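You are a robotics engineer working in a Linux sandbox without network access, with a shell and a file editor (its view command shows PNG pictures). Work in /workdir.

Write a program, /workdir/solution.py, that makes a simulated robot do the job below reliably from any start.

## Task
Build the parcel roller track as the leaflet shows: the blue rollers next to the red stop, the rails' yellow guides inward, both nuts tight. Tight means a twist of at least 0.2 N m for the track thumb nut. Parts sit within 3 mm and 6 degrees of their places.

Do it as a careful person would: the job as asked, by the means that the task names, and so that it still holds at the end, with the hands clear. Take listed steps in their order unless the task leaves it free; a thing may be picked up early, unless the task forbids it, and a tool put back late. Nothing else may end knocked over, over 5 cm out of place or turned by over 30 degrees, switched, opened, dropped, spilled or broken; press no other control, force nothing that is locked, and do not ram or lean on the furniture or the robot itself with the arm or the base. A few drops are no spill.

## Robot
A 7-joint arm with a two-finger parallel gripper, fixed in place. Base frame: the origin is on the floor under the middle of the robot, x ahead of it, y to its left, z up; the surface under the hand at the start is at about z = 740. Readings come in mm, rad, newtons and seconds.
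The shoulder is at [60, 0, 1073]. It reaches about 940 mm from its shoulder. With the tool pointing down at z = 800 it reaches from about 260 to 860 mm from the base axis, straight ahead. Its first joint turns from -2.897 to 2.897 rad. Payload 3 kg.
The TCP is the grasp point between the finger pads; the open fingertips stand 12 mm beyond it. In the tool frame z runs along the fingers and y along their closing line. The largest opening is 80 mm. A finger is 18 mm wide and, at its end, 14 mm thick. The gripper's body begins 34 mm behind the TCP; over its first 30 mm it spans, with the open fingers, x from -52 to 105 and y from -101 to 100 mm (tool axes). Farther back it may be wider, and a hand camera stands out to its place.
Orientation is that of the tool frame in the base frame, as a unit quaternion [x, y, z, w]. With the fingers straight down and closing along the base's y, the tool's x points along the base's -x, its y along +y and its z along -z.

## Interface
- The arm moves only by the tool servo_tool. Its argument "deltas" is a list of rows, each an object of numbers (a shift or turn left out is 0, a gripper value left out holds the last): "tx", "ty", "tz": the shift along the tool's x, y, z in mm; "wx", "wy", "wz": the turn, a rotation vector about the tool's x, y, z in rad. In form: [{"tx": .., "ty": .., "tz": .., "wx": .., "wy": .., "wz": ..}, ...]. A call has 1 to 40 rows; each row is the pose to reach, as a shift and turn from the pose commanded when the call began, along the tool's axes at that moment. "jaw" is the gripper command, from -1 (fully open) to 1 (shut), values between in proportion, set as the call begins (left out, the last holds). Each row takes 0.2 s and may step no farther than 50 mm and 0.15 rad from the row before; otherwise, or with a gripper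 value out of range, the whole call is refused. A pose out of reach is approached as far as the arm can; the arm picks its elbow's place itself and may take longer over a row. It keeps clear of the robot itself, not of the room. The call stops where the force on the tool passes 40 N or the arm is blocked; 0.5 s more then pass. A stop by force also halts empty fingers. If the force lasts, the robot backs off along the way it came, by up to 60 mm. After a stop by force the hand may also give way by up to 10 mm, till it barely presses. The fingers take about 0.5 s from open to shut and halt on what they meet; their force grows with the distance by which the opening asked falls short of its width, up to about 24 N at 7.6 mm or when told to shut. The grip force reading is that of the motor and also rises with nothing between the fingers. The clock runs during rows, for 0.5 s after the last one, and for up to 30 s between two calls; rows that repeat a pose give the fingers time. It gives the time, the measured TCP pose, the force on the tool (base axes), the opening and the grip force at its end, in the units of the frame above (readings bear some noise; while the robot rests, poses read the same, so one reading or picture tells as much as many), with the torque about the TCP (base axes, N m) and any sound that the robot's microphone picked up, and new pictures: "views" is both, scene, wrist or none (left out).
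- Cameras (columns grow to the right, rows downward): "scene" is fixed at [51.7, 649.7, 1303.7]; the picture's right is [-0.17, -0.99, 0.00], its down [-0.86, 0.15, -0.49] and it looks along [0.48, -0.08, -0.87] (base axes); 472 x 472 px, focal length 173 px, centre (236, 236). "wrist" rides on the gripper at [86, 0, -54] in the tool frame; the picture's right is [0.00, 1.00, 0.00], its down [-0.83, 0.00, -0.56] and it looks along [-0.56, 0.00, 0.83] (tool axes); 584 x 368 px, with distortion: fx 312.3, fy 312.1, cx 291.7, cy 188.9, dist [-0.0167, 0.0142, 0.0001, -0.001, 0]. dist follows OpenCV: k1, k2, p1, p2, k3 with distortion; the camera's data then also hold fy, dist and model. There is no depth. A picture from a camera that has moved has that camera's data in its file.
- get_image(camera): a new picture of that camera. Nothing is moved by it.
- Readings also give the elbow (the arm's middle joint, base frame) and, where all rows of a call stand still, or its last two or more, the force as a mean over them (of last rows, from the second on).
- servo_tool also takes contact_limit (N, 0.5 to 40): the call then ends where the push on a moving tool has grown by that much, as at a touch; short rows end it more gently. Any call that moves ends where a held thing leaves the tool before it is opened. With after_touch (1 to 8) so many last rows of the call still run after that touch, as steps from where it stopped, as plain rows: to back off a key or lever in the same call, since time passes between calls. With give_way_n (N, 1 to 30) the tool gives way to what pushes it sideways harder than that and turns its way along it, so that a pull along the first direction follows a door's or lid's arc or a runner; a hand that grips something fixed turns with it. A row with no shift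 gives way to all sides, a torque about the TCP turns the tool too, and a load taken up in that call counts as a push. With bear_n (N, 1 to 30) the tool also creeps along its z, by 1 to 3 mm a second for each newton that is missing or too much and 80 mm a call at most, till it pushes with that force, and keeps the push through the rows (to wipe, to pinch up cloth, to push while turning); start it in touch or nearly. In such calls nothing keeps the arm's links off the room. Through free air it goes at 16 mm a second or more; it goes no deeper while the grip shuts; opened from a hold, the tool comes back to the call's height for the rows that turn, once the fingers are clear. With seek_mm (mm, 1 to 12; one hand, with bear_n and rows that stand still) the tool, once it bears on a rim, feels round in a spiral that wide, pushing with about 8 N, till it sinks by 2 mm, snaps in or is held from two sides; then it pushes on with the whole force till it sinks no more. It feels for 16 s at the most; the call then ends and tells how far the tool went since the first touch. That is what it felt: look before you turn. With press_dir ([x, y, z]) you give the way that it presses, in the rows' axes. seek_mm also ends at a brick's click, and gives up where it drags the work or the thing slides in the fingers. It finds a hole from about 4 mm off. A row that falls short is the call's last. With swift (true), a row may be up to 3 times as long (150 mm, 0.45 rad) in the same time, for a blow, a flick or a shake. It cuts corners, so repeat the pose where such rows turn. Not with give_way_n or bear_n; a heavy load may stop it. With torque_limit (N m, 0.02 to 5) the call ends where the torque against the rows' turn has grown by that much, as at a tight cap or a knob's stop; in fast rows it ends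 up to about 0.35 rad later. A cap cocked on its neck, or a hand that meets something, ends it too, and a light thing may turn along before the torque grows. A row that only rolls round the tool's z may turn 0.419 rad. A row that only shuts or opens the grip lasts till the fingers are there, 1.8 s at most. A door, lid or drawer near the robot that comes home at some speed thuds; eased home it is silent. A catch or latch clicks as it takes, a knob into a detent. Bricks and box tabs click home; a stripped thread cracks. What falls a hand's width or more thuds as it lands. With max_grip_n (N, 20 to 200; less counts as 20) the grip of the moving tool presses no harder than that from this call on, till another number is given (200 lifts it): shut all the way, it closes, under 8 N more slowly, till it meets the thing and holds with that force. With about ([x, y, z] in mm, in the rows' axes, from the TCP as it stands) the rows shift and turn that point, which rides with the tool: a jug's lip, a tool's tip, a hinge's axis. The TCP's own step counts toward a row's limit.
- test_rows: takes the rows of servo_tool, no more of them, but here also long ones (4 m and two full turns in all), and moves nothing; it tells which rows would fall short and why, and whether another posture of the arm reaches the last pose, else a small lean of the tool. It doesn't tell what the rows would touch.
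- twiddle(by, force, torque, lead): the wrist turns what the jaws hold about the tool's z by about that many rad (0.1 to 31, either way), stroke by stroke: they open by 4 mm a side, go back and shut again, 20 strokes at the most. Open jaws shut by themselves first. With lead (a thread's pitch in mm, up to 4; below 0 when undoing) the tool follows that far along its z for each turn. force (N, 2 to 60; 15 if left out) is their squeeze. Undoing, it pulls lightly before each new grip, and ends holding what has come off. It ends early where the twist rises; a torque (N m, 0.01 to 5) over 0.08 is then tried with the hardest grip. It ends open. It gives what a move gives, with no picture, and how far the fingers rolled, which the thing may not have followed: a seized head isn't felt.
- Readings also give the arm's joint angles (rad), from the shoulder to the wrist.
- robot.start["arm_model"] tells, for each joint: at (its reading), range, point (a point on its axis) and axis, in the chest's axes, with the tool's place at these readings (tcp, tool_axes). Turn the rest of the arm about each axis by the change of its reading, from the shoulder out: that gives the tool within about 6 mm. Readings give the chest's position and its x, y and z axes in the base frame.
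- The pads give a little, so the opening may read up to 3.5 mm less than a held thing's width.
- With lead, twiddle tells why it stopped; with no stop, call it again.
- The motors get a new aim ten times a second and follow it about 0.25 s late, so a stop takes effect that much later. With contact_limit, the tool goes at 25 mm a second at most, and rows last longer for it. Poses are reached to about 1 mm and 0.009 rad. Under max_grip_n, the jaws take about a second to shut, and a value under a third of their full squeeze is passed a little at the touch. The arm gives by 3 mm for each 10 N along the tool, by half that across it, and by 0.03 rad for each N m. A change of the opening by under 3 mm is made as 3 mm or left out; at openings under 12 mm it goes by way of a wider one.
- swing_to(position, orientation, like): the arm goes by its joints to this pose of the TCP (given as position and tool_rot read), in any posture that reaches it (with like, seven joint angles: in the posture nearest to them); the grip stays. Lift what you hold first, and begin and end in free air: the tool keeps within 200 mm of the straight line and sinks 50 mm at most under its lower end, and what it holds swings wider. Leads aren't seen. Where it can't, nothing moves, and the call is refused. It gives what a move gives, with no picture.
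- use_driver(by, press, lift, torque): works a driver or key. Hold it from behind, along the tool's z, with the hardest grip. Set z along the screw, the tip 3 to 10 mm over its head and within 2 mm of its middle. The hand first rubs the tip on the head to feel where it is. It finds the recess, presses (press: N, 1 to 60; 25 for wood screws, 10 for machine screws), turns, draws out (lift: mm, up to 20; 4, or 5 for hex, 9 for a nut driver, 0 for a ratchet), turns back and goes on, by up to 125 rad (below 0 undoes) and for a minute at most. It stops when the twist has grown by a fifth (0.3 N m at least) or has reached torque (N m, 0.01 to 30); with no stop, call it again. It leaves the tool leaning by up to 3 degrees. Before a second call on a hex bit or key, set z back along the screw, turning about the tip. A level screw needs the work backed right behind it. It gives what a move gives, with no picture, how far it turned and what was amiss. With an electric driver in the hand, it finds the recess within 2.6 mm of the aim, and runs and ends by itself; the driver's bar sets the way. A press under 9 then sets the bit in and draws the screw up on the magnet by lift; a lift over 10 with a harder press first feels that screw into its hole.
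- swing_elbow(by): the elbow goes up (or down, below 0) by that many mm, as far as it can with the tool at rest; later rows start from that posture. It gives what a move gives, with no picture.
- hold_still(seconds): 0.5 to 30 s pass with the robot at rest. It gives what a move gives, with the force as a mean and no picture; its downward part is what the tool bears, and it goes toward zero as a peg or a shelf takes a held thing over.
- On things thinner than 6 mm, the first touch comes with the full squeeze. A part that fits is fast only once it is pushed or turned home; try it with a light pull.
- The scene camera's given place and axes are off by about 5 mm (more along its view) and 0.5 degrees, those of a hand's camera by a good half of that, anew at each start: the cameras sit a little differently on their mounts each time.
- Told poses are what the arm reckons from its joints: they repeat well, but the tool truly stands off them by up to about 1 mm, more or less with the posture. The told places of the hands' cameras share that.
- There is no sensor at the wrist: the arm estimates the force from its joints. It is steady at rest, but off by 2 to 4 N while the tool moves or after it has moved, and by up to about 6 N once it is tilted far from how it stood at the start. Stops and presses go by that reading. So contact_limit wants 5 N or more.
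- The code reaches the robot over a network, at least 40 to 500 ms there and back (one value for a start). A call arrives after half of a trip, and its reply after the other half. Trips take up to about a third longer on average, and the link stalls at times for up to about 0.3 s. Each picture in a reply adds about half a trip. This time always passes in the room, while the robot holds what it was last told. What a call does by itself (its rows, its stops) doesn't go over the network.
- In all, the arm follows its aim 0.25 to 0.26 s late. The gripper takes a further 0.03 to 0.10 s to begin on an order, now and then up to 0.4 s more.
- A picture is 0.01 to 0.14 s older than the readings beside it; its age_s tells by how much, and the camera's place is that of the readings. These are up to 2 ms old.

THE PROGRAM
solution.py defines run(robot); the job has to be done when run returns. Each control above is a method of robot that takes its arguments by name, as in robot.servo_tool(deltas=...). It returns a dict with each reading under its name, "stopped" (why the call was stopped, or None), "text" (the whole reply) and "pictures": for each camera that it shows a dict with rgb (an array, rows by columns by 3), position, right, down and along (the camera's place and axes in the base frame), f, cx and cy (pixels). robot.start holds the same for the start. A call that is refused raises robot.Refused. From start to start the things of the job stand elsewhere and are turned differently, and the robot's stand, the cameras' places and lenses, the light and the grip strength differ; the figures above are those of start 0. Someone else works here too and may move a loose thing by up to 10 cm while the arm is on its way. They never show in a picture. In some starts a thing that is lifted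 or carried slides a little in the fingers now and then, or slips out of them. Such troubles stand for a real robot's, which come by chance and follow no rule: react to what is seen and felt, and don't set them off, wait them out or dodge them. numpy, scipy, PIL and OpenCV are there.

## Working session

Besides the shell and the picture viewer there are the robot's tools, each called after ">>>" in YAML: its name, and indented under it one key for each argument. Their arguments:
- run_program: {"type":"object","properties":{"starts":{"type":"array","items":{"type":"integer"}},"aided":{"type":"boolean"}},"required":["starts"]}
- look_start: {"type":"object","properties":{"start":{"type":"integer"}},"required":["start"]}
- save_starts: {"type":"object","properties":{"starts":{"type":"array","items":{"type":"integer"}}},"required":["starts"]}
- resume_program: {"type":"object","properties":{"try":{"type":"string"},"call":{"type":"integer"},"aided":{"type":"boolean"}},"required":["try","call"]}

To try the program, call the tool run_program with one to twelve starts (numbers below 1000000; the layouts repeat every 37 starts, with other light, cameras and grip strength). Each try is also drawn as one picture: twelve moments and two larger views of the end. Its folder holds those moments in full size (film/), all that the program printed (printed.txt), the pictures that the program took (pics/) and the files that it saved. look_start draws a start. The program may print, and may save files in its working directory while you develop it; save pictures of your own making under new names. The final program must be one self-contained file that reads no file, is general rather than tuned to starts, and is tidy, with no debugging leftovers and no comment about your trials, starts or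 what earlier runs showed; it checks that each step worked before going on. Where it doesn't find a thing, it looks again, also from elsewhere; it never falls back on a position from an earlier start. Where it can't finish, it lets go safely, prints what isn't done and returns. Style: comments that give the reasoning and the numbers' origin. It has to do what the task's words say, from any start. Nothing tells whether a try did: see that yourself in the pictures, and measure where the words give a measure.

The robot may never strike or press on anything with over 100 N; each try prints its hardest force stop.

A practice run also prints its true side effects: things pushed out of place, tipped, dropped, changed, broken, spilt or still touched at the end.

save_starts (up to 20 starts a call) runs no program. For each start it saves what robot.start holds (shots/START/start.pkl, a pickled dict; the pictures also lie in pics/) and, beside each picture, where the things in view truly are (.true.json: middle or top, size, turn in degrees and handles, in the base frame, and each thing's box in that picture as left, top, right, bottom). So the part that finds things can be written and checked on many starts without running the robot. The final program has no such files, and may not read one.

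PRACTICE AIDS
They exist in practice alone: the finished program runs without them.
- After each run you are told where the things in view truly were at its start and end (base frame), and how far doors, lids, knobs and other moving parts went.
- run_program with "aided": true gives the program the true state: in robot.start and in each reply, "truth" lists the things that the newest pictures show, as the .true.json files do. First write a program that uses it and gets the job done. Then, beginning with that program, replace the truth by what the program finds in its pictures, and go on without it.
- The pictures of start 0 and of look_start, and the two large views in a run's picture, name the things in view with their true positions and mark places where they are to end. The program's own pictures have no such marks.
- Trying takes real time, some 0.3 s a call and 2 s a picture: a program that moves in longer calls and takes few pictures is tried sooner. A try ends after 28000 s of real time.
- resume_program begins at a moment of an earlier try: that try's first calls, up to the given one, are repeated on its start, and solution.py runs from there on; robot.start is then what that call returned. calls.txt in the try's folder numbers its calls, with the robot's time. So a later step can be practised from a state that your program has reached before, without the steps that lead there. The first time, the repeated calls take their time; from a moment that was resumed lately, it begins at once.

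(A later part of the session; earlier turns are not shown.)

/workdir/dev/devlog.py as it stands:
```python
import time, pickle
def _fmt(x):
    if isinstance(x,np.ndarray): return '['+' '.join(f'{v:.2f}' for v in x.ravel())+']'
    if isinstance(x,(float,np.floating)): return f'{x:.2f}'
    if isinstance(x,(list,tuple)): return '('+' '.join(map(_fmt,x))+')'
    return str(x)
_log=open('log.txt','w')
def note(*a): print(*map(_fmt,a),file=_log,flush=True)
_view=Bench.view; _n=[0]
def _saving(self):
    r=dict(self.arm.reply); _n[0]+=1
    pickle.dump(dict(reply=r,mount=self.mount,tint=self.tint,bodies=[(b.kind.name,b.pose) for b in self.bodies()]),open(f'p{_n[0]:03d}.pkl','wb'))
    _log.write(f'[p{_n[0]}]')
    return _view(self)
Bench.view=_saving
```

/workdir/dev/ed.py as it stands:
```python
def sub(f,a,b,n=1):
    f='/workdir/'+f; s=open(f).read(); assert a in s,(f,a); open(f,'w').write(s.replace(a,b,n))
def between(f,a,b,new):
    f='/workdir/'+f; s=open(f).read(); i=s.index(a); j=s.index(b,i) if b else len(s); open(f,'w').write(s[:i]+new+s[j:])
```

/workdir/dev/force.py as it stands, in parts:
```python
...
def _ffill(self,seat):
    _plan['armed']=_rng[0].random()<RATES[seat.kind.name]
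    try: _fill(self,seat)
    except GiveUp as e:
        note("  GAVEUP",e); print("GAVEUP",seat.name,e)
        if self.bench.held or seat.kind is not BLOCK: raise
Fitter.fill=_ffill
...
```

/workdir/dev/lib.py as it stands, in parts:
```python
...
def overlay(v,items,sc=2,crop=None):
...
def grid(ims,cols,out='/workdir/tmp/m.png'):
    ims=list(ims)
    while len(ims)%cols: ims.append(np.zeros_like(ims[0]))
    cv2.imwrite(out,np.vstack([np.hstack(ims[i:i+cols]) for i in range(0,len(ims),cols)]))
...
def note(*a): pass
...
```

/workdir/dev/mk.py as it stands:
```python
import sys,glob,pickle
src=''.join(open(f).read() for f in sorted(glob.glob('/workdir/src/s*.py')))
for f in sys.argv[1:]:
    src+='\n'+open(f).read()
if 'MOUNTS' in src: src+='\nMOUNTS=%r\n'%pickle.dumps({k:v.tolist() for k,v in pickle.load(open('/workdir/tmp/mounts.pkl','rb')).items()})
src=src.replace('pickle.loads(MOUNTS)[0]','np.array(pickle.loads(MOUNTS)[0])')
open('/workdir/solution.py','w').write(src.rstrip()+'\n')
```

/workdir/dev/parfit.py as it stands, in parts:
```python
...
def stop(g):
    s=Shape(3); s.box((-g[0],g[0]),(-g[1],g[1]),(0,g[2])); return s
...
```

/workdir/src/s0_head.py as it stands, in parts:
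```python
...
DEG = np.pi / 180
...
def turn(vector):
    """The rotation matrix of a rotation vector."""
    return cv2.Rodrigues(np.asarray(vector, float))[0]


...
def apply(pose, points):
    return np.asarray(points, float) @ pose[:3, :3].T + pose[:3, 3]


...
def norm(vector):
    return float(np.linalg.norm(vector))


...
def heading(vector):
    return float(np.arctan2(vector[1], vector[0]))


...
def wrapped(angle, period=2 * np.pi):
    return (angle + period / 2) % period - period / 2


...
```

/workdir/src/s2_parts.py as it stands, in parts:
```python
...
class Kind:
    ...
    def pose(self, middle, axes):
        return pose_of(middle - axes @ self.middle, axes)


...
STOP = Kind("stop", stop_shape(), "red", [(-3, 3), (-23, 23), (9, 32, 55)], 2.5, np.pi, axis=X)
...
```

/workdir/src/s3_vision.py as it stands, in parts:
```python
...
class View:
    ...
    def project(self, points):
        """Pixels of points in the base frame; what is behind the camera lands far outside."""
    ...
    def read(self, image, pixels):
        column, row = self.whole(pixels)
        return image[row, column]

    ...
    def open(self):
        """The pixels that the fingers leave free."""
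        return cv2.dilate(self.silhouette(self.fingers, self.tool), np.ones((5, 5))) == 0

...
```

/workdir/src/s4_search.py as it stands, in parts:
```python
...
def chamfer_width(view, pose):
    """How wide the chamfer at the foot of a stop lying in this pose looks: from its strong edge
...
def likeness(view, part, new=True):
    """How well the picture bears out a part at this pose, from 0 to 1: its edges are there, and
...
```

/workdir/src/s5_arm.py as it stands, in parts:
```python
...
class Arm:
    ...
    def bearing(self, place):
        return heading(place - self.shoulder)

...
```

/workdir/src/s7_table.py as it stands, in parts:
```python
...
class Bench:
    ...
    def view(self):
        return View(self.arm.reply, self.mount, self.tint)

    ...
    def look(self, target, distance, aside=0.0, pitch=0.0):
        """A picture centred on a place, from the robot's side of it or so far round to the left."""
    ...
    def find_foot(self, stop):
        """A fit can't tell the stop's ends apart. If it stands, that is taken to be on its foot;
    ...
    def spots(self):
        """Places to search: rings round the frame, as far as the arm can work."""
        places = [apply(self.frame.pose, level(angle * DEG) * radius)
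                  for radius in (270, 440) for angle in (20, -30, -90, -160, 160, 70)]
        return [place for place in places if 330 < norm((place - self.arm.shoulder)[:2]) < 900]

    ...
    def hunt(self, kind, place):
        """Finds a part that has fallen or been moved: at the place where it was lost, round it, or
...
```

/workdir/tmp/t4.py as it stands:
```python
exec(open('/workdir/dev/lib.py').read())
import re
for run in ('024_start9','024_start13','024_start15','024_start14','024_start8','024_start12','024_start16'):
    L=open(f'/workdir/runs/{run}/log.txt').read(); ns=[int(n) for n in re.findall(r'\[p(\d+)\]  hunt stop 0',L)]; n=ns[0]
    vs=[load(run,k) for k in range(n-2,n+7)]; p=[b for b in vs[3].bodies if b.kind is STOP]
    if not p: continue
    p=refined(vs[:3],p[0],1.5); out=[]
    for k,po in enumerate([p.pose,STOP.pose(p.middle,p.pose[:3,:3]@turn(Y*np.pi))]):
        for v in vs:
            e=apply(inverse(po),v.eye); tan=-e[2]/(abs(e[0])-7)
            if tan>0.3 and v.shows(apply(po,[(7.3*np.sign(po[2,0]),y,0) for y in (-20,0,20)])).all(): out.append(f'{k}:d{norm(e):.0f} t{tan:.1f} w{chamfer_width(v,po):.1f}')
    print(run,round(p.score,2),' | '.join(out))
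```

```bash
cd /workdir && cat > tmp/e1.py <<'EOF'
exec(open('dev/ed.py').read())
between('src/s4_search.py','def chamfer_width(','def likeness(','''def footness(view, pose):
    """For a stop thought to lie in this pose: above zero if its foot is indeed there. The faint bend
    between chamfer and face shows 2.6 mm beyond the end's strong edge at the foot, and 1.6 at the top."""
    points = [[(7 * np.sign(pose[2, 0]), y, z) for z in np.arange(-4, 6, 0.1)] for y in range(-20, 21)]
    strip = cv2.remap(view.rgb, np.float32(view.project(apply(pose, points))), None, cv2.INTER_CUBIC)
    profile = np.log(strip.mean(0) + 4)
    edge = np.linalg.norm(np.diff(profile[:60], axis=0), axis=1).argmax()
    chamfer, either, face = profile[edge + np.array([12, 21, 31])]
    return norm(either - face) - norm(either - chamfer)


''')
between('src/s7_table.py','    def find_foot(','    def spots(','''    def find_foot(self, stop):
        """A fit can't tell the stop's ends apart. If it stands, that is taken to be
        on its foot; if it lies, each end is looked at from close by."""
        def from_close(pose):
            aside = wrapped(heading(pose[:3, 2]) - self.arm.bearing(pose[:3, 3]) - 45 * DEG) / DEG + 45
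            return footness(self.look(pose[:3, 3] + Z * 7, 120, np.clip(aside, -100, 190)), pose)

        poses = [stop.pose, STOP.pose(stop.middle, stop.pose[:3, :3] @ turn(Y * np.pi))]
        marks = [from_close(pose) if abs(pose[2, 0]) > 0.7 else pose[2, 2] for pose in poses]
        note("  foot", marks)  #D
        stop.pose = poses[np.argmax(marks)]

''')
EOF
python tmp/e1.py; sed -i 's/w{chamfer_width(v,po):.1f}/F{100*footness(v,po):.0f}/; s/p=refined(vs\[:3\],p\[0\],1.5)/p=polished(vs[:3],refined(vs[:3],p[0],1.5))/; s/if tan>0.3 and/if tan>0.3 and norm(e)<140 and/' tmp/t4.py; python tmp/t4.py; cat > tmp/t7.py <<'EOF'
exec(open('/workdir/dev/lib.py').read())
ims=[]
for run,n in (('024_start15',128),('024_start16',226),('024_start14',171)):
    vs,f=hunt(run,(n-2,n-1,n),STOP,top=2,show=False)
    ims+=[overlay(v,[(f[0].shape,f[0].pose)],3,(f[0].middle,210)) for v in vs]
grid(ims,3)
EOF
python tmp/t7.py
```

```text
024_start9 0.92 0:d106 t0.6 F52 | 0:d117 t0.3 F6
024_start13 0.75 0:d107 t0.6 F18 | 0:d112 t0.3 F18
024_start15 0.69 0:d110 t0.5 F41 | 1:d110 t0.4 F-3 | 1:d108 t0.5 F1 | 1:d136 t0.7 F-13
024_start14 0.77 0:d106 t0.6 F-17 | 1:d104 t0.6 F21 | 1:d128 t0.8 F26
024_start8 0.88 0:d123 t0.9 F14
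024_start12 0.77 0:d107 t0.8 F6 | 0:d117 t0.8 F6 | 1:d109 t0.5 F-49
024_start16 0.73 0:d116 t0.4 F24 | 0:d87 t0.6 F-1 | 0:d116 t0.4 F-8
3176 starts 8.6 s
[277.19 -40.22   7.82] up [ 1.   -0.   -0.05] [0.69] [0.79 0.58 0.69] [153, 182, 180]
--
[277.19 -40.22   7.82] up [ 1.   -0.   -0.05] [0.69] [0.79 0.58 0.69] [153, 182, 180]
[277.19 -40.23   7.82] up [ 1.   -0.   -0.05] [0.69] [0.79 0.59 0.68] [153, 182, 180]
3150 starts 8.6 s
[ 242.15 -114.28    7.17] up [ 1.   -0.   -0.06] [0.73] [0.64 0.68 0.86] [154, 180, 153]
--
[ 242.15 -114.28    7.17] up [ 1.   -0.   -0.06] [0.73] [0.64 0.68 0.86] [154, 180, 153]
[ 240.13 -114.02    6.57] up [ 1.   -0.   -0.01] [0.7] [0.67 0.57 0.85] [154, 178, 153]
3167 starts 8.9 s
[183.15  33.92   8.37] up [1.   0.02 0.02] [0.77] [0.76 0.68 0.87] [182, 178, 176]
--
[183.15  33.92   8.37] up [1.   0.02 0.02] [0.77] [0.76 0.68 0.87] [182, 178, 176]
[183.15  33.92   8.36] up [1.   0.02 0.02] [0.77] [0.76 0.68 0.87] [182, 178, 176]
```

View /workdir/tmp/m.png

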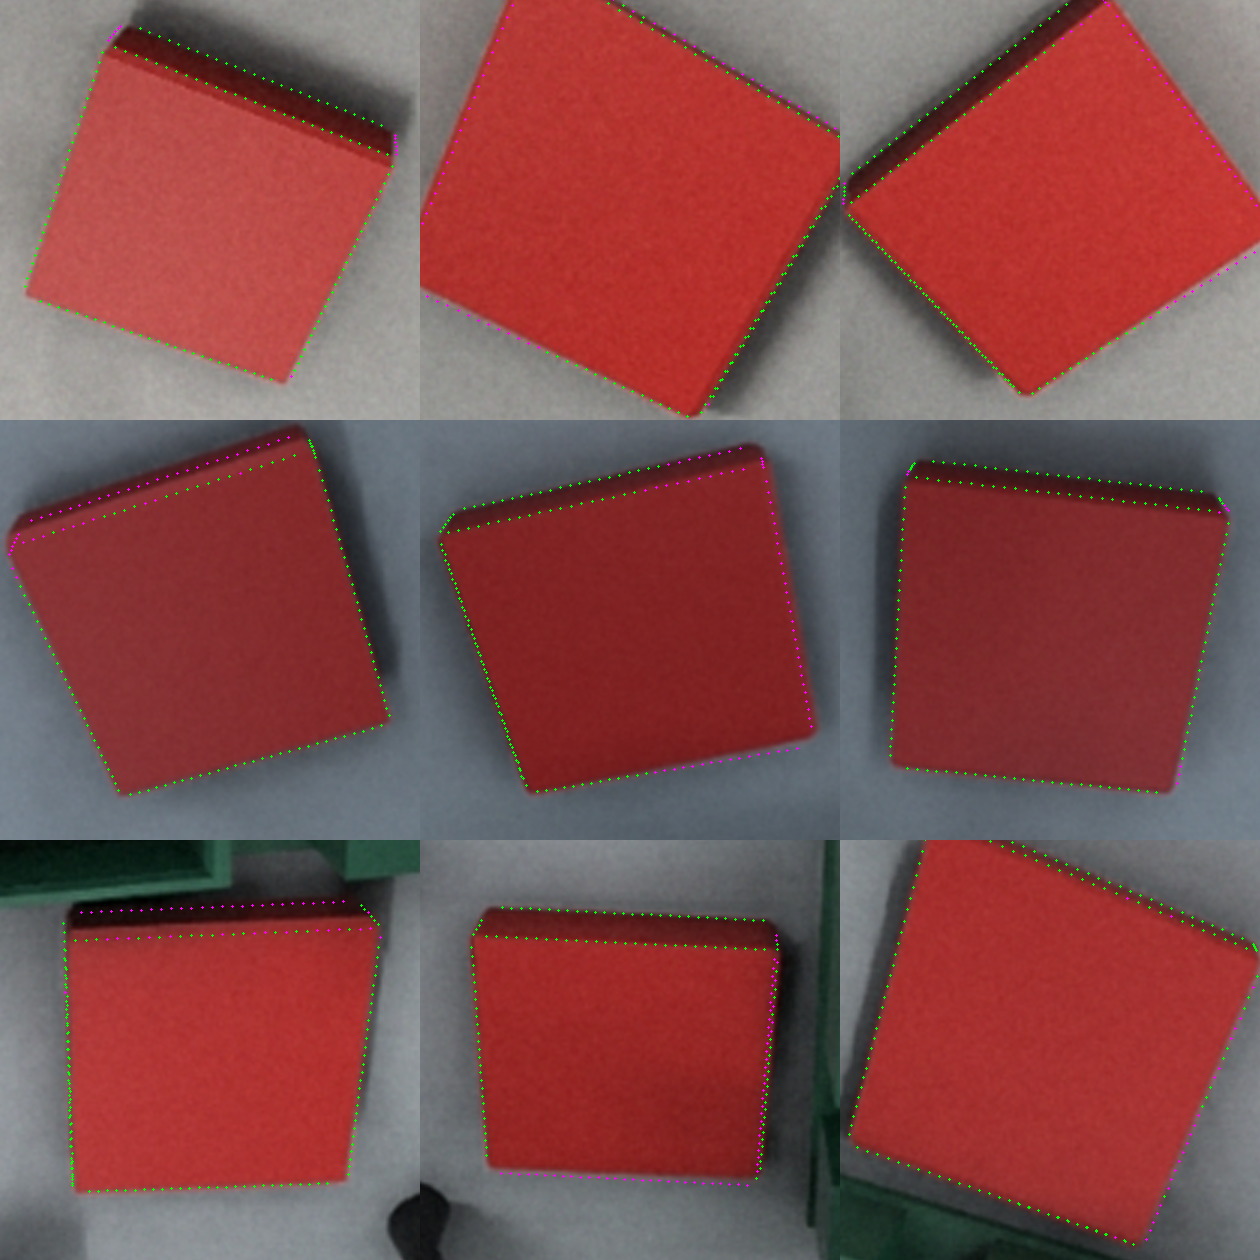

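```bash
cd /workdir && python dev/mk.py dev/devlog.py && (timeout 550 python dev/mock.py 0 0.35 2>&1 | tail -40 | cut -c1-160)
```

```text
block at -50 in the far wall: the part slipped out of the fingers
   mock: rests steel roller [-121.  -42.   55.] [-0.  1.  0.]
   mock: HAND HITS steel roller -2.4 [-114.  -49.   78.]
steel roller at -50: the part slipped out of the fingers
   mock: rests steel roller [-166.   37.   53.] [-0.  1.  0.]
   mock: HAND HITS steel roller -1.1 [-133.   25.   59.]
steel roller at -100: the part slipped out of the fingers
   mock: HAND HITS steel roller -0.8 [-133.   25.   70.]
   mock: HAND HITS steel roller -0.8 [-133.   25.   70.]
   mock: HAND HITS steel roller -1.4 [-137.   25.   73.]
   mock: HAND HITS steel roller -0.8 [-138.   25.   75.]
   mock: rests blue roller [ 25. -23.  63.] [-0.  1.  0.]
   mock: HAND HITS blue roller -6.5 [ 32. -16.  77.]
blue roller at 50: the part slipped out of the fingers
   mock: HAND HITS stop -7.0 [129.   0.  67.]
red stop: the part slipped out of the fingers
   mock: HAND HITS nut -5.5 [  0. -80.  85.]
near nut: the part slipped out of the fingers
The track is built and both nuts are tight.
mock end 530 s 292 calls 184 real; seated 20 of 20
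```

```bash
cd /workdir && cat > dev/rates.py <<'EOF'
SEED=1; TIGHTEN=True
RATES={"block":0.15,"steel roller":0.0,"blue roller":0.0,"stop":0.8,"rail":0.85,"nut":0.85}
EOF
sed -i 's/        if self.bench.held or seat.kind is not BLOCK: raise/        if self.bench.held or seat.kind is RAIL: raise/' dev/force.py && python dev/mk.py dev/devlog.py dev/rates.py dev/force.py && python -c "import ast;ast.parse(open('solution.py').read())"
```

```text
(no output)
```

>>> run_program:
  starts: [11,17,18,19,20,21,22,23]

```text
start 11: the program ran to its end; ended at 1270 s after 430 calls; force stops 0; side effects: none; picture: runs/025_start11/film.png
truly, at the start (base frame, mm): track frame middle [370.0, 595.0, 769.0], turned -56.0 degrees; bearing block middle [358.0, 304.0, 751.0], turned -63.0 degrees; bearing block middle [506.0, 250.0, 751.0], turned -61.0 degrees; bearing block middle [472.0, 201.0, 751.0], turned -73.0 degrees; bearing block middle [373.0, 338.0, 751.0], turned -51.0 degrees; bearing block middle [375.0, 248.0, 751.0], turned -32.0 degrees; bearing block middle [392.0, 205.0, 751.0], turned -59.0 degrees; bearing block middle [542.0, 421.0, 751.0], turned -45.0 degrees; bearing block middle [311.0, 317.0, 751.0], turned -55.0 degrees; bearing block middle [488.0, 307.0, 751.0], turned -72.0 degrees; bearing block middle [437.0, 399.0, 751.0], turned -44.0 degrees; steel roller middle [116.0, 723.0, 759.0], turned 55.0 degrees; steel roller middle [148.0, 769.0, 759.0], turned 55.0 degrees; steel roller middle [212.0, 860.0, 759.0], turned 55.0 degrees; blue brake roller middle [84.0, 677.0, 759.0], turned 55.0 degrees; blue brake roller middle [180.0, 814.0, 759.0], turned 55.0 degrees
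truly, at the end (base frame, mm): track frame middle [370.0, 595.0, 769.0], turned -56.0 degrees; steel roller middle [344.0, 637.0, 777.0], turned -56.0 degrees; steel roller middle [371.0, 596.0, 777.0], turned -57.0 degrees; steel roller middle [212.0, 860.0, 759.0], turned 55.0 degrees; blue brake roller middle [399.0, 553.0, 777.0], turned -57.0 degrees; blue brake roller middle [427.0, 512.0, 777.0], turned -56.0 degrees; guide rail middle [431.0, 635.0, 793.0], turned -56.0 degrees; guide rail middle [315.0, 564.0, 800.0], turned 123.0 degrees; red end stop middle [442.0, 487.0, 777.0], turned 124.0 degrees; track leaflet middle [493.0, 846.0, 873.0], turned -50.0 degrees; ribbed board middle [148.0, 768.0, 745.0], turned -35.0 degrees
block at 0 in the near wall: the part slipped out of the fingers
solution.py:701: RuntimeWarning: Mean of empty slice.
  scores[tiles == tile] = edges[bins, row, column].mean(1)
  ret = um.true_divide(
steel roller at 0: the part slipped out of the fingers
GAVEUP steel roller at -100 no grip
blue roller at 100: the part slipped out of the fingers
far rail: the part slipped out of the fingers
GAVEUP near rail no grip
Stopping: no grip
Not done: steel roller at -100; near rail; far nut; near nut

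start 17: the program ran to its end; ended at 717 s after 278 calls; force stops 0; side effects: none; picture: runs/025_start17/film.png
truly, at the start (base frame, mm): track frame middle [349.0, 577.0, 769.0], turned -37.0 degrees; bearing block middle [339.0, 282.0, 751.0], turned -40.0 degrees; bearing block middle [381.0, 252.0, 751.0], turned -23.0 degrees; bearing block middle [432.0, 235.0, 751.0], turned -15.0 degrees; bearing block middle [405.0, 349.0, 751.0], turned -75.0 degrees; bearing block middle [410.0, 284.0, 751.0], turned -57.0 degrees; bearing block middle [552.0, 302.0, 751.0], turned -73.0 degrees; bearing block middle [436.0, 391.0, 751.0], turned -43.0 degrees; bearing block middle [366.0, 320.0, 751.0], turned -54.0 degrees; bearing block middle [525.0, 266.0, 751.0], turned -71.0 degrees; bearing block middle [463.0, 436.0, 751.0], turned -41.0 degrees; steel roller middle [124.0, 718.0, 759.0], turned 50.0 degrees; steel roller middle [160.0, 760.0, 759.0], turned 50.0 degrees; steel roller middle [233.0, 846.0, 759.0], turned 50.0 degrees; blue brake roller middle [88.0, 675.0, 759.0], turned 50.0 degrees; blue brake roller middle [196.0, 803.0, 759.0], turned 50.0 degrees
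truly, at the end (base frame, mm): track frame middle [350.0, 577.0, 769.0], turned -37.0 degrees; bearing block middle [311.0, 526.0, 771.0], turned -37.0 degrees; bearing block middle [271.0, 557.0, 771.0], turned -37.0 degrees; bearing block middle [391.0, 466.0, 771.0], turned 143.0 degrees; bearing block middle [231.0, 587.0, 771.0], turned -37.0 degrees; bearing block middle [351.0, 496.0, 771.0], turned -37.0 degrees; steel roller middle [348.0, 577.0, 777.0], turned -37.0 degrees; steel roller middle [310.0, 607.0, 777.0], turned -37.0 degrees; steel roller middle [269.0, 636.0, 777.0], turned 143.0 degrees; blue brake roller middle [390.0, 548.0, 777.0], turned -37.0 degrees; blue brake roller middle [430.0, 517.0, 777.0], turned -37.0 degrees; guide rail middle [392.0, 629.0, 801.0], turned -36.0 degrees; guide rail middle [262.0, 447.0, 751.0], turned -46.0 degrees; red end stop middle [453.0, 500.0, 777.0], turned -37.0 degrees; track thumb nut middle [519.0, 450.0, 756.0], turned -18.0 degrees; track thumb nut middle [556.0, 491.0, 756.0], turned -42.0 degrees
solution.py:701: RuntimeWarning: Mean of empty slice.
  scores[tiles == tile] = edges[bins, row, column].mean(1)
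  ret = um.true_divide(
far rail: the fingers did not get hold of the part
GAVEUP far rail no grip
Stopping: no grip
Not done: far rail; near rail; far nut; near nut

start 18: the program ran to its end; ended at 759 s after 297 calls; force stops 0; side effects: none; picture: runs/025_start18/film.png
truly, at the start (base frame, mm): track frame middle [374.0, 603.0, 769.0], turned -47.0 degrees; bearing block middle [506.0, 249.0, 751.0], turned -48.0 degrees; bearing block middle [436.0, 287.0, 751.0], turned -35.0 degrees; bearing block middle [447.0, 337.0, 751.0], turned -47.0 degrees; steel roller middle [33.0, 668.0, 759.0], turned 32.0 degrees; steel roller middle [81.0, 697.0, 759.0], turned 32.0 degrees; steel roller middle [176.0, 756.0, 759.0], turned 32.0 degrees; blue brake roller middle [-14.0, 638.0, 759.0], turned 32.0 degrees; blue brake roller middle [129.0, 727.0, 759.0], turned 32.0 degrees; guide rail middle [212.0, 403.0, 751.0], turned -52.0 degrees; guide rail middle [244.0, 517.0, 751.0], turned -41.0 degrees; red end stop middle [550.0, 350.0, 771.0], turned 35.0 degrees; track thumb nut middle [554.0, 490.0, 756.0], turned -20.0 degrees; track thumb nut middle [665.0, 465.0, 756.0], turned -54.0 degrees; hand scanner middle [564.0, 140.0, 751.0], turned -43.0 degrees; hand scanner middle [628.0, 76.0, 751.0], turned -46.0 degrees
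truly, at the end (base frame, mm): track frame middle [374.0, 603.0, 769.0], turned -47.0 degrees; bearing block middle [327.0, 560.0, 771.0], turned -47.0 degrees; bearing block middle [293.0, 597.0, 771.0], turned -47.0 degrees; bearing block middle [361.0, 523.0, 771.0], turned -47.0 degrees; bearing block middle [364.0, 457.0, 746.0], turned 18.0 degrees; bearing block middle [259.0, 633.0, 771.0], turned -47.0 degrees; steel roller middle [374.0, 603.0, 777.0], turned -47.0 degrees; steel roller middle [340.0, 640.0, 777.0], turned -47.0 degrees; steel roller middle [306.0, 676.0, 777.0], turned -47.0 degrees; blue brake roller middle [408.0, 565.0, 777.0], turned -47.0 degrees; blue brake roller middle [443.0, 529.0, 775.0], turned -46.0 degrees; guide rail middle [212.0, 403.0, 751.0], turned -52.0 degrees; guide rail middle [418.0, 653.0, 802.0], turned -46.0 degrees; red end stop middle [462.0, 509.0, 777.0], turned -47.0 degrees; track thumb nut middle [554.0, 490.0, 756.0], turned -20.0 degrees; track leaflet middle [536.0, 792.0, 873.0], turned -46.0 degrees
GAVEUP block at 100 in the near wall no grip
solution.py:701: RuntimeWarning: Mean of empty slice.
  scores[tiles == tile] = edges[bins, row, column].mean(1)
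  ret = um.true_divide(
GAVEUP far rail no grip
Stopping: no grip
Not done: block at 100 in the near wall; far rail; near rail; far nut; near nut

start 19: the program ran to its end; ended at 1708 s after 551 calls; force stops 0; side effects: none; picture: runs/025_start19/film.png
truly, at the start (base frame, mm): track frame middle [337.0, 617.0, 769.0], turned -42.0 degrees; bearing block middle [338.0, 298.0, 751.0], turned -47.0 degrees; bearing block middle [365.0, 228.0, 751.0], turned -40.0 degrees; bearing block middle [565.0, 238.0, 751.0], turned -80.0 degrees; bearing block middle [426.0, 436.0, 751.0], turned -61.0 degrees; bearing block middle [381.0, 348.0, 751.0], turned -50.0 degrees; bearing block middle [470.0, 241.0, 751.0], turned -53.0 degrees; bearing block middle [410.0, 362.0, 751.0], turned -37.0 degrees; bearing block middle [394.0, 282.0, 751.0], turned -68.0 degrees; bearing block middle [450.0, 378.0, 751.0], turned -50.0 degrees; bearing block middle [448.0, 459.0, 751.0], turned -60.0 degrees; steel roller middle [59.0, 667.0, 759.0], turned 51.0 degrees; steel roller middle [94.0, 710.0, 759.0], turned 51.0 degrees; steel roller middle [165.0, 797.0, 759.0], turned 51.0 degrees; blue brake roller middle [24.0, 623.0, 759.0], turned 51.0 degrees; blue brake roller middle [130.0, 754.0, 759.0], turned 51.0 degrees
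truly, at the end (base frame, mm): track frame middle [336.0, 617.0, 769.0], turned -42.0 degrees; bearing block middle [305.0, 731.0, 771.0], turned -42.0 degrees; bearing block middle [379.0, 665.0, 771.0], turned -42.0 degrees; bearing block middle [416.0, 631.0, 771.0], turned -42.0 degrees; bearing block middle [342.0, 698.0, 771.0], turned -42.0 degrees; steel roller middle [336.0, 617.0, 777.0], turned -42.0 degrees; steel roller middle [298.0, 651.0, 777.0], turned -42.0 degrees; steel roller middle [263.0, 684.0, 777.0], turned -42.0 degrees; blue brake roller middle [373.0, 584.0, 777.0], turned -42.0 degrees; guide rail middle [288.0, 563.0, 793.0], turned 138.0 degrees; guide rail middle [384.0, 670.0, 793.0], turned -42.0 degrees; red end stop middle [432.0, 531.0, 777.0], turned 138.0 degrees; track thumb nut middle [283.0, 558.0, 802.0], turned -43.0 degrees; track thumb nut middle [390.0, 676.0, 802.0], turned -114.0 degrees; ribbed board middle [94.0, 710.0, 745.0], turned -39.0 degrees; track leaflet middle [579.0, 711.0, 873.0], turned -47.0 degrees
block at -50 in the far wall: the part slipped out of the fingers
red stop: the part slipped out of the fingers
far nut: the arm fell short of a pose
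The track is built and both nuts are tight.

start 20: the program ran to its end; ended at 1520 s after 441 calls; force stops 0; side effects: none; picture: runs/025_start20/film.png
truly, at the start (base frame, mm): track frame middle [370.0, 595.0, 769.0], turned -49.0 degrees; bearing block middle [335.0, 271.0, 751.0], turned -75.0 degrees; bearing block middle [354.0, 409.0, 751.0], turned -35.0 degrees; bearing block middle [494.0, 200.0, 751.0], turned -32.0 degrees; bearing block middle [366.0, 298.0, 751.0], turned -40.0 degrees; bearing block middle [405.0, 330.0, 751.0], turned -4.0 degrees; bearing block middle [373.0, 244.0, 751.0], turned -80.0 degrees; bearing block middle [436.0, 394.0, 751.0], turned -45.0 degrees; bearing block middle [448.0, 349.0, 751.0], turned -61.0 degrees; bearing block middle [582.0, 371.0, 751.0], turned -63.0 degrees; bearing block middle [348.0, 363.0, 751.0], turned -30.0 degrees; steel roller middle [73.0, 689.0, 759.0], turned 48.0 degrees; steel roller middle [110.0, 730.0, 759.0], turned 48.0 degrees; steel roller middle [185.0, 814.0, 759.0], turned 48.0 degrees; blue brake roller middle [35.0, 647.0, 759.0], turned 48.0 degrees; blue brake roller middle [148.0, 772.0, 759.0], turned 48.0 degrees
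truly, at the end (base frame, mm): track frame middle [369.0, 594.0, 769.0], turned -50.0 degrees; bearing block middle [450.0, 597.0, 771.0], turned -50.0 degrees; bearing block middle [386.0, 674.0, 771.0], turned -50.0 degrees; bearing block middle [353.0, 711.0, 771.0], turned -50.0 degrees; bearing block middle [418.0, 635.0, 771.0], turned -50.0 degrees; steel roller middle [370.0, 594.0, 777.0], turned -49.0 degrees; steel roller middle [338.0, 632.0, 777.0], turned -50.0 degrees; steel roller middle [305.0, 670.0, 777.0], turned -50.0 degrees; blue brake roller middle [402.0, 556.0, 777.0], turned -50.0 degrees; blue brake roller middle [435.0, 518.0, 777.0], turned -49.0 degrees; guide rail middle [315.0, 548.0, 793.0], turned 130.0 degrees; guide rail middle [424.0, 641.0, 793.0], turned -50.0 degrees; red end stop middle [453.0, 496.0, 777.0], turned 131.0 degrees; track thumb nut middle [308.0, 542.0, 802.0], turned -20.0 degrees; track thumb nut middle [430.0, 646.0, 802.0], turned -96.0 degrees; ribbed board middle [109.0, 730.0, 745.0], turned -42.0 degrees
block at 50 in the far wall: the part slipped out of the fingers
solution.py:701: RuntimeWarning: Mean of empty slice.
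  scores[tiles == tile] = edges[bins, row, column].mean(1)
  ret = um.true_divide(
The track is built and both nuts are tight.

start 21: the program ran to its end; ended at 683 s after 293 calls; force stops 0; side effects: none; picture: runs/025_start21/film.png
truly, at the start (base frame, mm): track frame middle [351.0, 572.0, 769.0], turned -40.0 degrees; bearing block middle [372.0, 362.0, 751.0], turned -54.0 degrees; bearing block middle [417.0, 335.0, 751.0], turned -47.0 degrees; bearing block middle [547.0, 290.0, 751.0], turned -10.0 degrees; bearing block middle [426.0, 369.0, 751.0], turned -61.0 degrees; bearing block middle [453.0, 302.0, 751.0], turned -31.0 degrees; bearing block middle [501.0, 280.0, 751.0], turned -24.0 degrees; bearing block middle [462.0, 428.0, 751.0], turned -42.0 degrees; steel roller middle [113.0, 739.0, 759.0], turned 40.0 degrees; steel roller middle [156.0, 774.0, 759.0], turned 40.0 degrees; steel roller middle [243.0, 846.0, 759.0], turned 40.0 degrees; blue brake roller middle [70.0, 703.0, 759.0], turned 40.0 degrees; blue brake roller middle [199.0, 810.0, 759.0], turned 40.0 degrees; guide rail middle [209.0, 411.0, 751.0], turned -37.0 degrees; guide rail middle [243.0, 483.0, 751.0], turned -45.0 degrees; red end stop middle [573.0, 342.0, 771.0], turned 40.0 degrees
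truly, at the end (base frame, mm): track frame middle [351.0, 572.0, 769.0], turned -40.0 degrees; bearing block middle [431.0, 589.0, 771.0], turned -40.0 degrees; bearing block middle [354.0, 653.0, 771.0], turned -40.0 degrees; bearing block middle [316.0, 686.0, 771.0], turned -40.0 degrees; bearing block middle [469.0, 556.0, 771.0], turned -40.0 degrees; bearing block middle [392.0, 621.0, 771.0], turned -40.0 degrees; steel roller middle [351.0, 573.0, 777.0], turned -41.0 degrees; steel roller middle [313.0, 605.0, 777.0], turned -40.0 degrees; steel roller middle [275.0, 637.0, 777.0], turned 140.0 degrees; blue brake roller middle [390.0, 541.0, 777.0], turned -40.0 degrees; blue brake roller middle [429.0, 509.0, 777.0], turned -40.0 degrees; guide rail middle [398.0, 627.0, 793.0], turned -40.0 degrees; guide rail middle [299.0, 530.0, 799.0], turned -41.0 degrees; red end stop middle [450.0, 489.0, 777.0], turned 140.0 degrees; track thumb nut middle [518.0, 432.0, 756.0], turned -58.0 degrees; track thumb nut middle [491.0, 369.0, 756.0], turned -11.0 degrees
solution.py:701: RuntimeWarning: Mean of empty slice.
  scores[tiles == tile] = edges[bins, row, column].mean(1)
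  ret = um.true_divide(
GAVEUP near rail no grip
Stopping: no grip
Not done: near rail; far nut; near nut

start 22: the program ran to its end; ended at 1525 s after 508 calls; force stops 0; side effects: none; picture: runs/025_start22/film.png
truly, at the start (base frame, mm): track frame middle [365.0, 627.0, 769.0], turned -45.0 degrees; bearing block middle [336.0, 311.0, 751.0], turned -24.0 degrees; bearing block middle [517.0, 255.0, 751.0], turned -44.0 degrees; bearing block middle [351.0, 241.0, 751.0], turned -24.0 degrees; bearing block middle [389.0, 291.0, 751.0], turned -61.0 degrees; bearing block middle [360.0, 355.0, 751.0], turned -40.0 degrees; bearing block middle [449.0, 298.0, 751.0], turned -79.0 degrees; bearing block middle [522.0, 448.0, 751.0], turned -35.0 degrees; bearing block middle [447.0, 386.0, 751.0], turned -50.0 degrees; bearing block middle [429.0, 225.0, 751.0], turned -71.0 degrees; bearing block middle [333.0, 483.0, 751.0], turned -27.0 degrees; steel roller middle [80.0, 693.0, 759.0], turned 65.0 degrees; steel roller middle [104.0, 744.0, 759.0], turned 65.0 degrees; steel roller middle [151.0, 845.0, 759.0], turned 65.0 degrees; blue brake roller middle [57.0, 642.0, 759.0], turned 65.0 degrees; blue brake roller middle [128.0, 795.0, 759.0], turned 65.0 degrees
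truly, at the end (base frame, mm): track frame middle [365.0, 627.0, 769.0], turned -45.0 degrees; bearing block middle [482.0, 602.0, 771.0], turned -44.0 degrees; bearing block middle [410.0, 673.0, 771.0], turned -46.0 degrees; bearing block middle [446.0, 637.0, 771.0], turned -45.0 degrees; bearing block middle [375.0, 708.0, 771.0], turned -45.0 degrees; steel roller middle [366.0, 627.0, 777.0], turned -45.0 degrees; steel roller middle [330.0, 662.0, 777.0], turned -45.0 degrees; steel roller middle [294.0, 699.0, 775.0], turned -44.0 degrees; blue brake roller middle [402.0, 593.0, 777.0], turned -45.0 degrees; blue brake roller middle [437.0, 557.0, 777.0], turned -45.0 degrees; guide rail middle [416.0, 678.0, 793.0], turned -45.0 degrees; guide rail middle [320.0, 581.0, 799.0], turned -45.0 degrees; red end stop middle [457.0, 536.0, 777.0], turned -45.0 degrees; track thumb nut middle [397.0, 420.0, 756.0], turned -52.0 degrees; track thumb nut middle [580.0, 366.0, 756.0], turned -53.0 degrees; track leaflet middle [586.0, 743.0, 873.0], turned -47.0 degrees
GAVEUP block at -100 in the far wall no grip
steel roller at -100: the part does not go into its seat
steel roller at -100: the part does not go into its seat
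steel roller at -100: the part does not go into its seat
solution.py:701: RuntimeWarning: Mean of empty slice.
  scores[tiles == tile] = edges[bins, row, column].mean(1)
  ret = um.true_divide(
GAVEUP near rail no grip
Stopping: no grip
Not done: block at -100 in the far wall; near rail; far nut; near nut

start 23: the program ran to its end; ended at 1046 s after 396 calls; force stops 0; side effects: none; picture: runs/025_start23/film.png
truly, at the start (base frame, mm): track frame middle [358.0, 608.0, 769.0], turned -39.0 degrees; bearing block middle [362.0, 254.0, 751.0], turned -55.0 degrees; bearing block middle [317.0, 269.0, 751.0], turned -9.0 degrees; bearing block middle [349.0, 292.0, 751.0], turned -32.0 degrees; bearing block middle [413.0, 274.0, 751.0], turned -35.0 degrees; bearing block middle [577.0, 286.0, 751.0], turned -15.0 degrees; bearing block middle [417.0, 375.0, 751.0], turned -29.0 degrees; bearing block middle [541.0, 387.0, 751.0], turned -72.0 degrees; bearing block middle [459.0, 231.0, 751.0], turned -17.0 degrees; bearing block middle [547.0, 465.0, 751.0], turned -35.0 degrees; steel roller middle [82.0, 695.0, 759.0], turned 54.0 degrees; steel roller middle [114.0, 741.0, 759.0], turned 54.0 degrees; steel roller middle [180.0, 832.0, 759.0], turned 54.0 degrees; blue brake roller middle [49.0, 650.0, 759.0], turned 54.0 degrees; blue brake roller middle [147.0, 786.0, 759.0], turned 54.0 degrees; guide rail middle [163.0, 448.0, 751.0], turned -38.0 degrees
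truly, at the end (base frame, mm): track frame middle [358.0, 607.0, 769.0], turned -39.0 degrees; bearing block middle [356.0, 526.0, 771.0], turned -39.0 degrees; bearing block middle [239.0, 621.0, 771.0], turned -39.0 degrees; bearing block middle [278.0, 589.0, 771.0], turned -39.0 degrees; bearing block middle [318.0, 558.0, 771.0], turned -39.0 degrees; steel roller middle [358.0, 607.0, 777.0], turned -39.0 degrees; steel roller middle [319.0, 638.0, 777.0], turned -39.0 degrees; steel roller middle [280.0, 670.0, 777.0], turned -39.0 degrees; blue brake roller middle [396.0, 577.0, 777.0], turned -39.0 degrees; blue brake roller middle [437.0, 545.0, 777.0], turned -39.0 degrees; guide rail middle [313.0, 552.0, 793.0], turned 141.0 degrees; guide rail middle [403.0, 664.0, 793.0], turned -39.0 degrees; red end stop middle [459.0, 526.0, 777.0], turned -39.0 degrees; track thumb nut middle [438.0, 582.0, 773.0], turned -104.0 degrees; track thumb nut middle [408.0, 670.0, 802.0], turned -118.0 degrees; track leaflet middle [548.0, 755.0, 873.0], turned -43.0 degrees
solution.py:701: RuntimeWarning: Mean of empty slice.
  scores[tiles == tile] = edges[bins, row, column].mean(1)
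  ret = um.true_divide(
GAVEUP near nut no grip
Not done: near nut
```

```bash
cd /workdir && ls && wc -l src/*.py && ls dev tmp | head -80 && ls tries 2>/dev/null | tail -5
```

```text
__pycache__
dev
old
pics
runs
shots
solution.py
src
start0
tmp
   94 src/s0_head.py
  158 src/s1_shapes.py
  161 src/s2_parts.py
  246 src/s3_vision.py
  296 src/s4_search.py
  182 src/s5_arm.py
  107 src/s6_grips.py
  277 src/s7_table.py
  407 src/s8_job.py
 1928 total
dev:
base.py
base2.py
brief.sh
devlog.py
ed.py
ev.py
exp1.py
exp2.py
exp3.py
exp_torque.py
force.py
geo.py
lib.py
mk.py
mock.py
parfit.py
plan.py
rates.py
show.py

tmp:
a.py
bare_024_start12.pkl
bare_024_start13.pkl
bare_024_start14.pkl
bare_024_start16.pkl
bare_024_start17.pkl
bare_024_start8.pkl
cal.py
cal2.pkl
corr0.npy
det.py
det_block.png
det_blue.png
det_frame.png
det_nut.png
det_rail.png
det_steel.png
det_stop.png
e1.py
lay.py
m.png
m2.png
mock
mont.py
mounts.pkl
q.py
recal.py
s2.png
sheet.py
sheet2.py
sheet_scene_0.png
sheet_scene_12.png
sheet_wrist_0.png
sheet_wrist_12.png
sol_019.py
t1.py
t2.py
t3.py
t4.py
t5.py
t6.py
t7.py
t8.py
```

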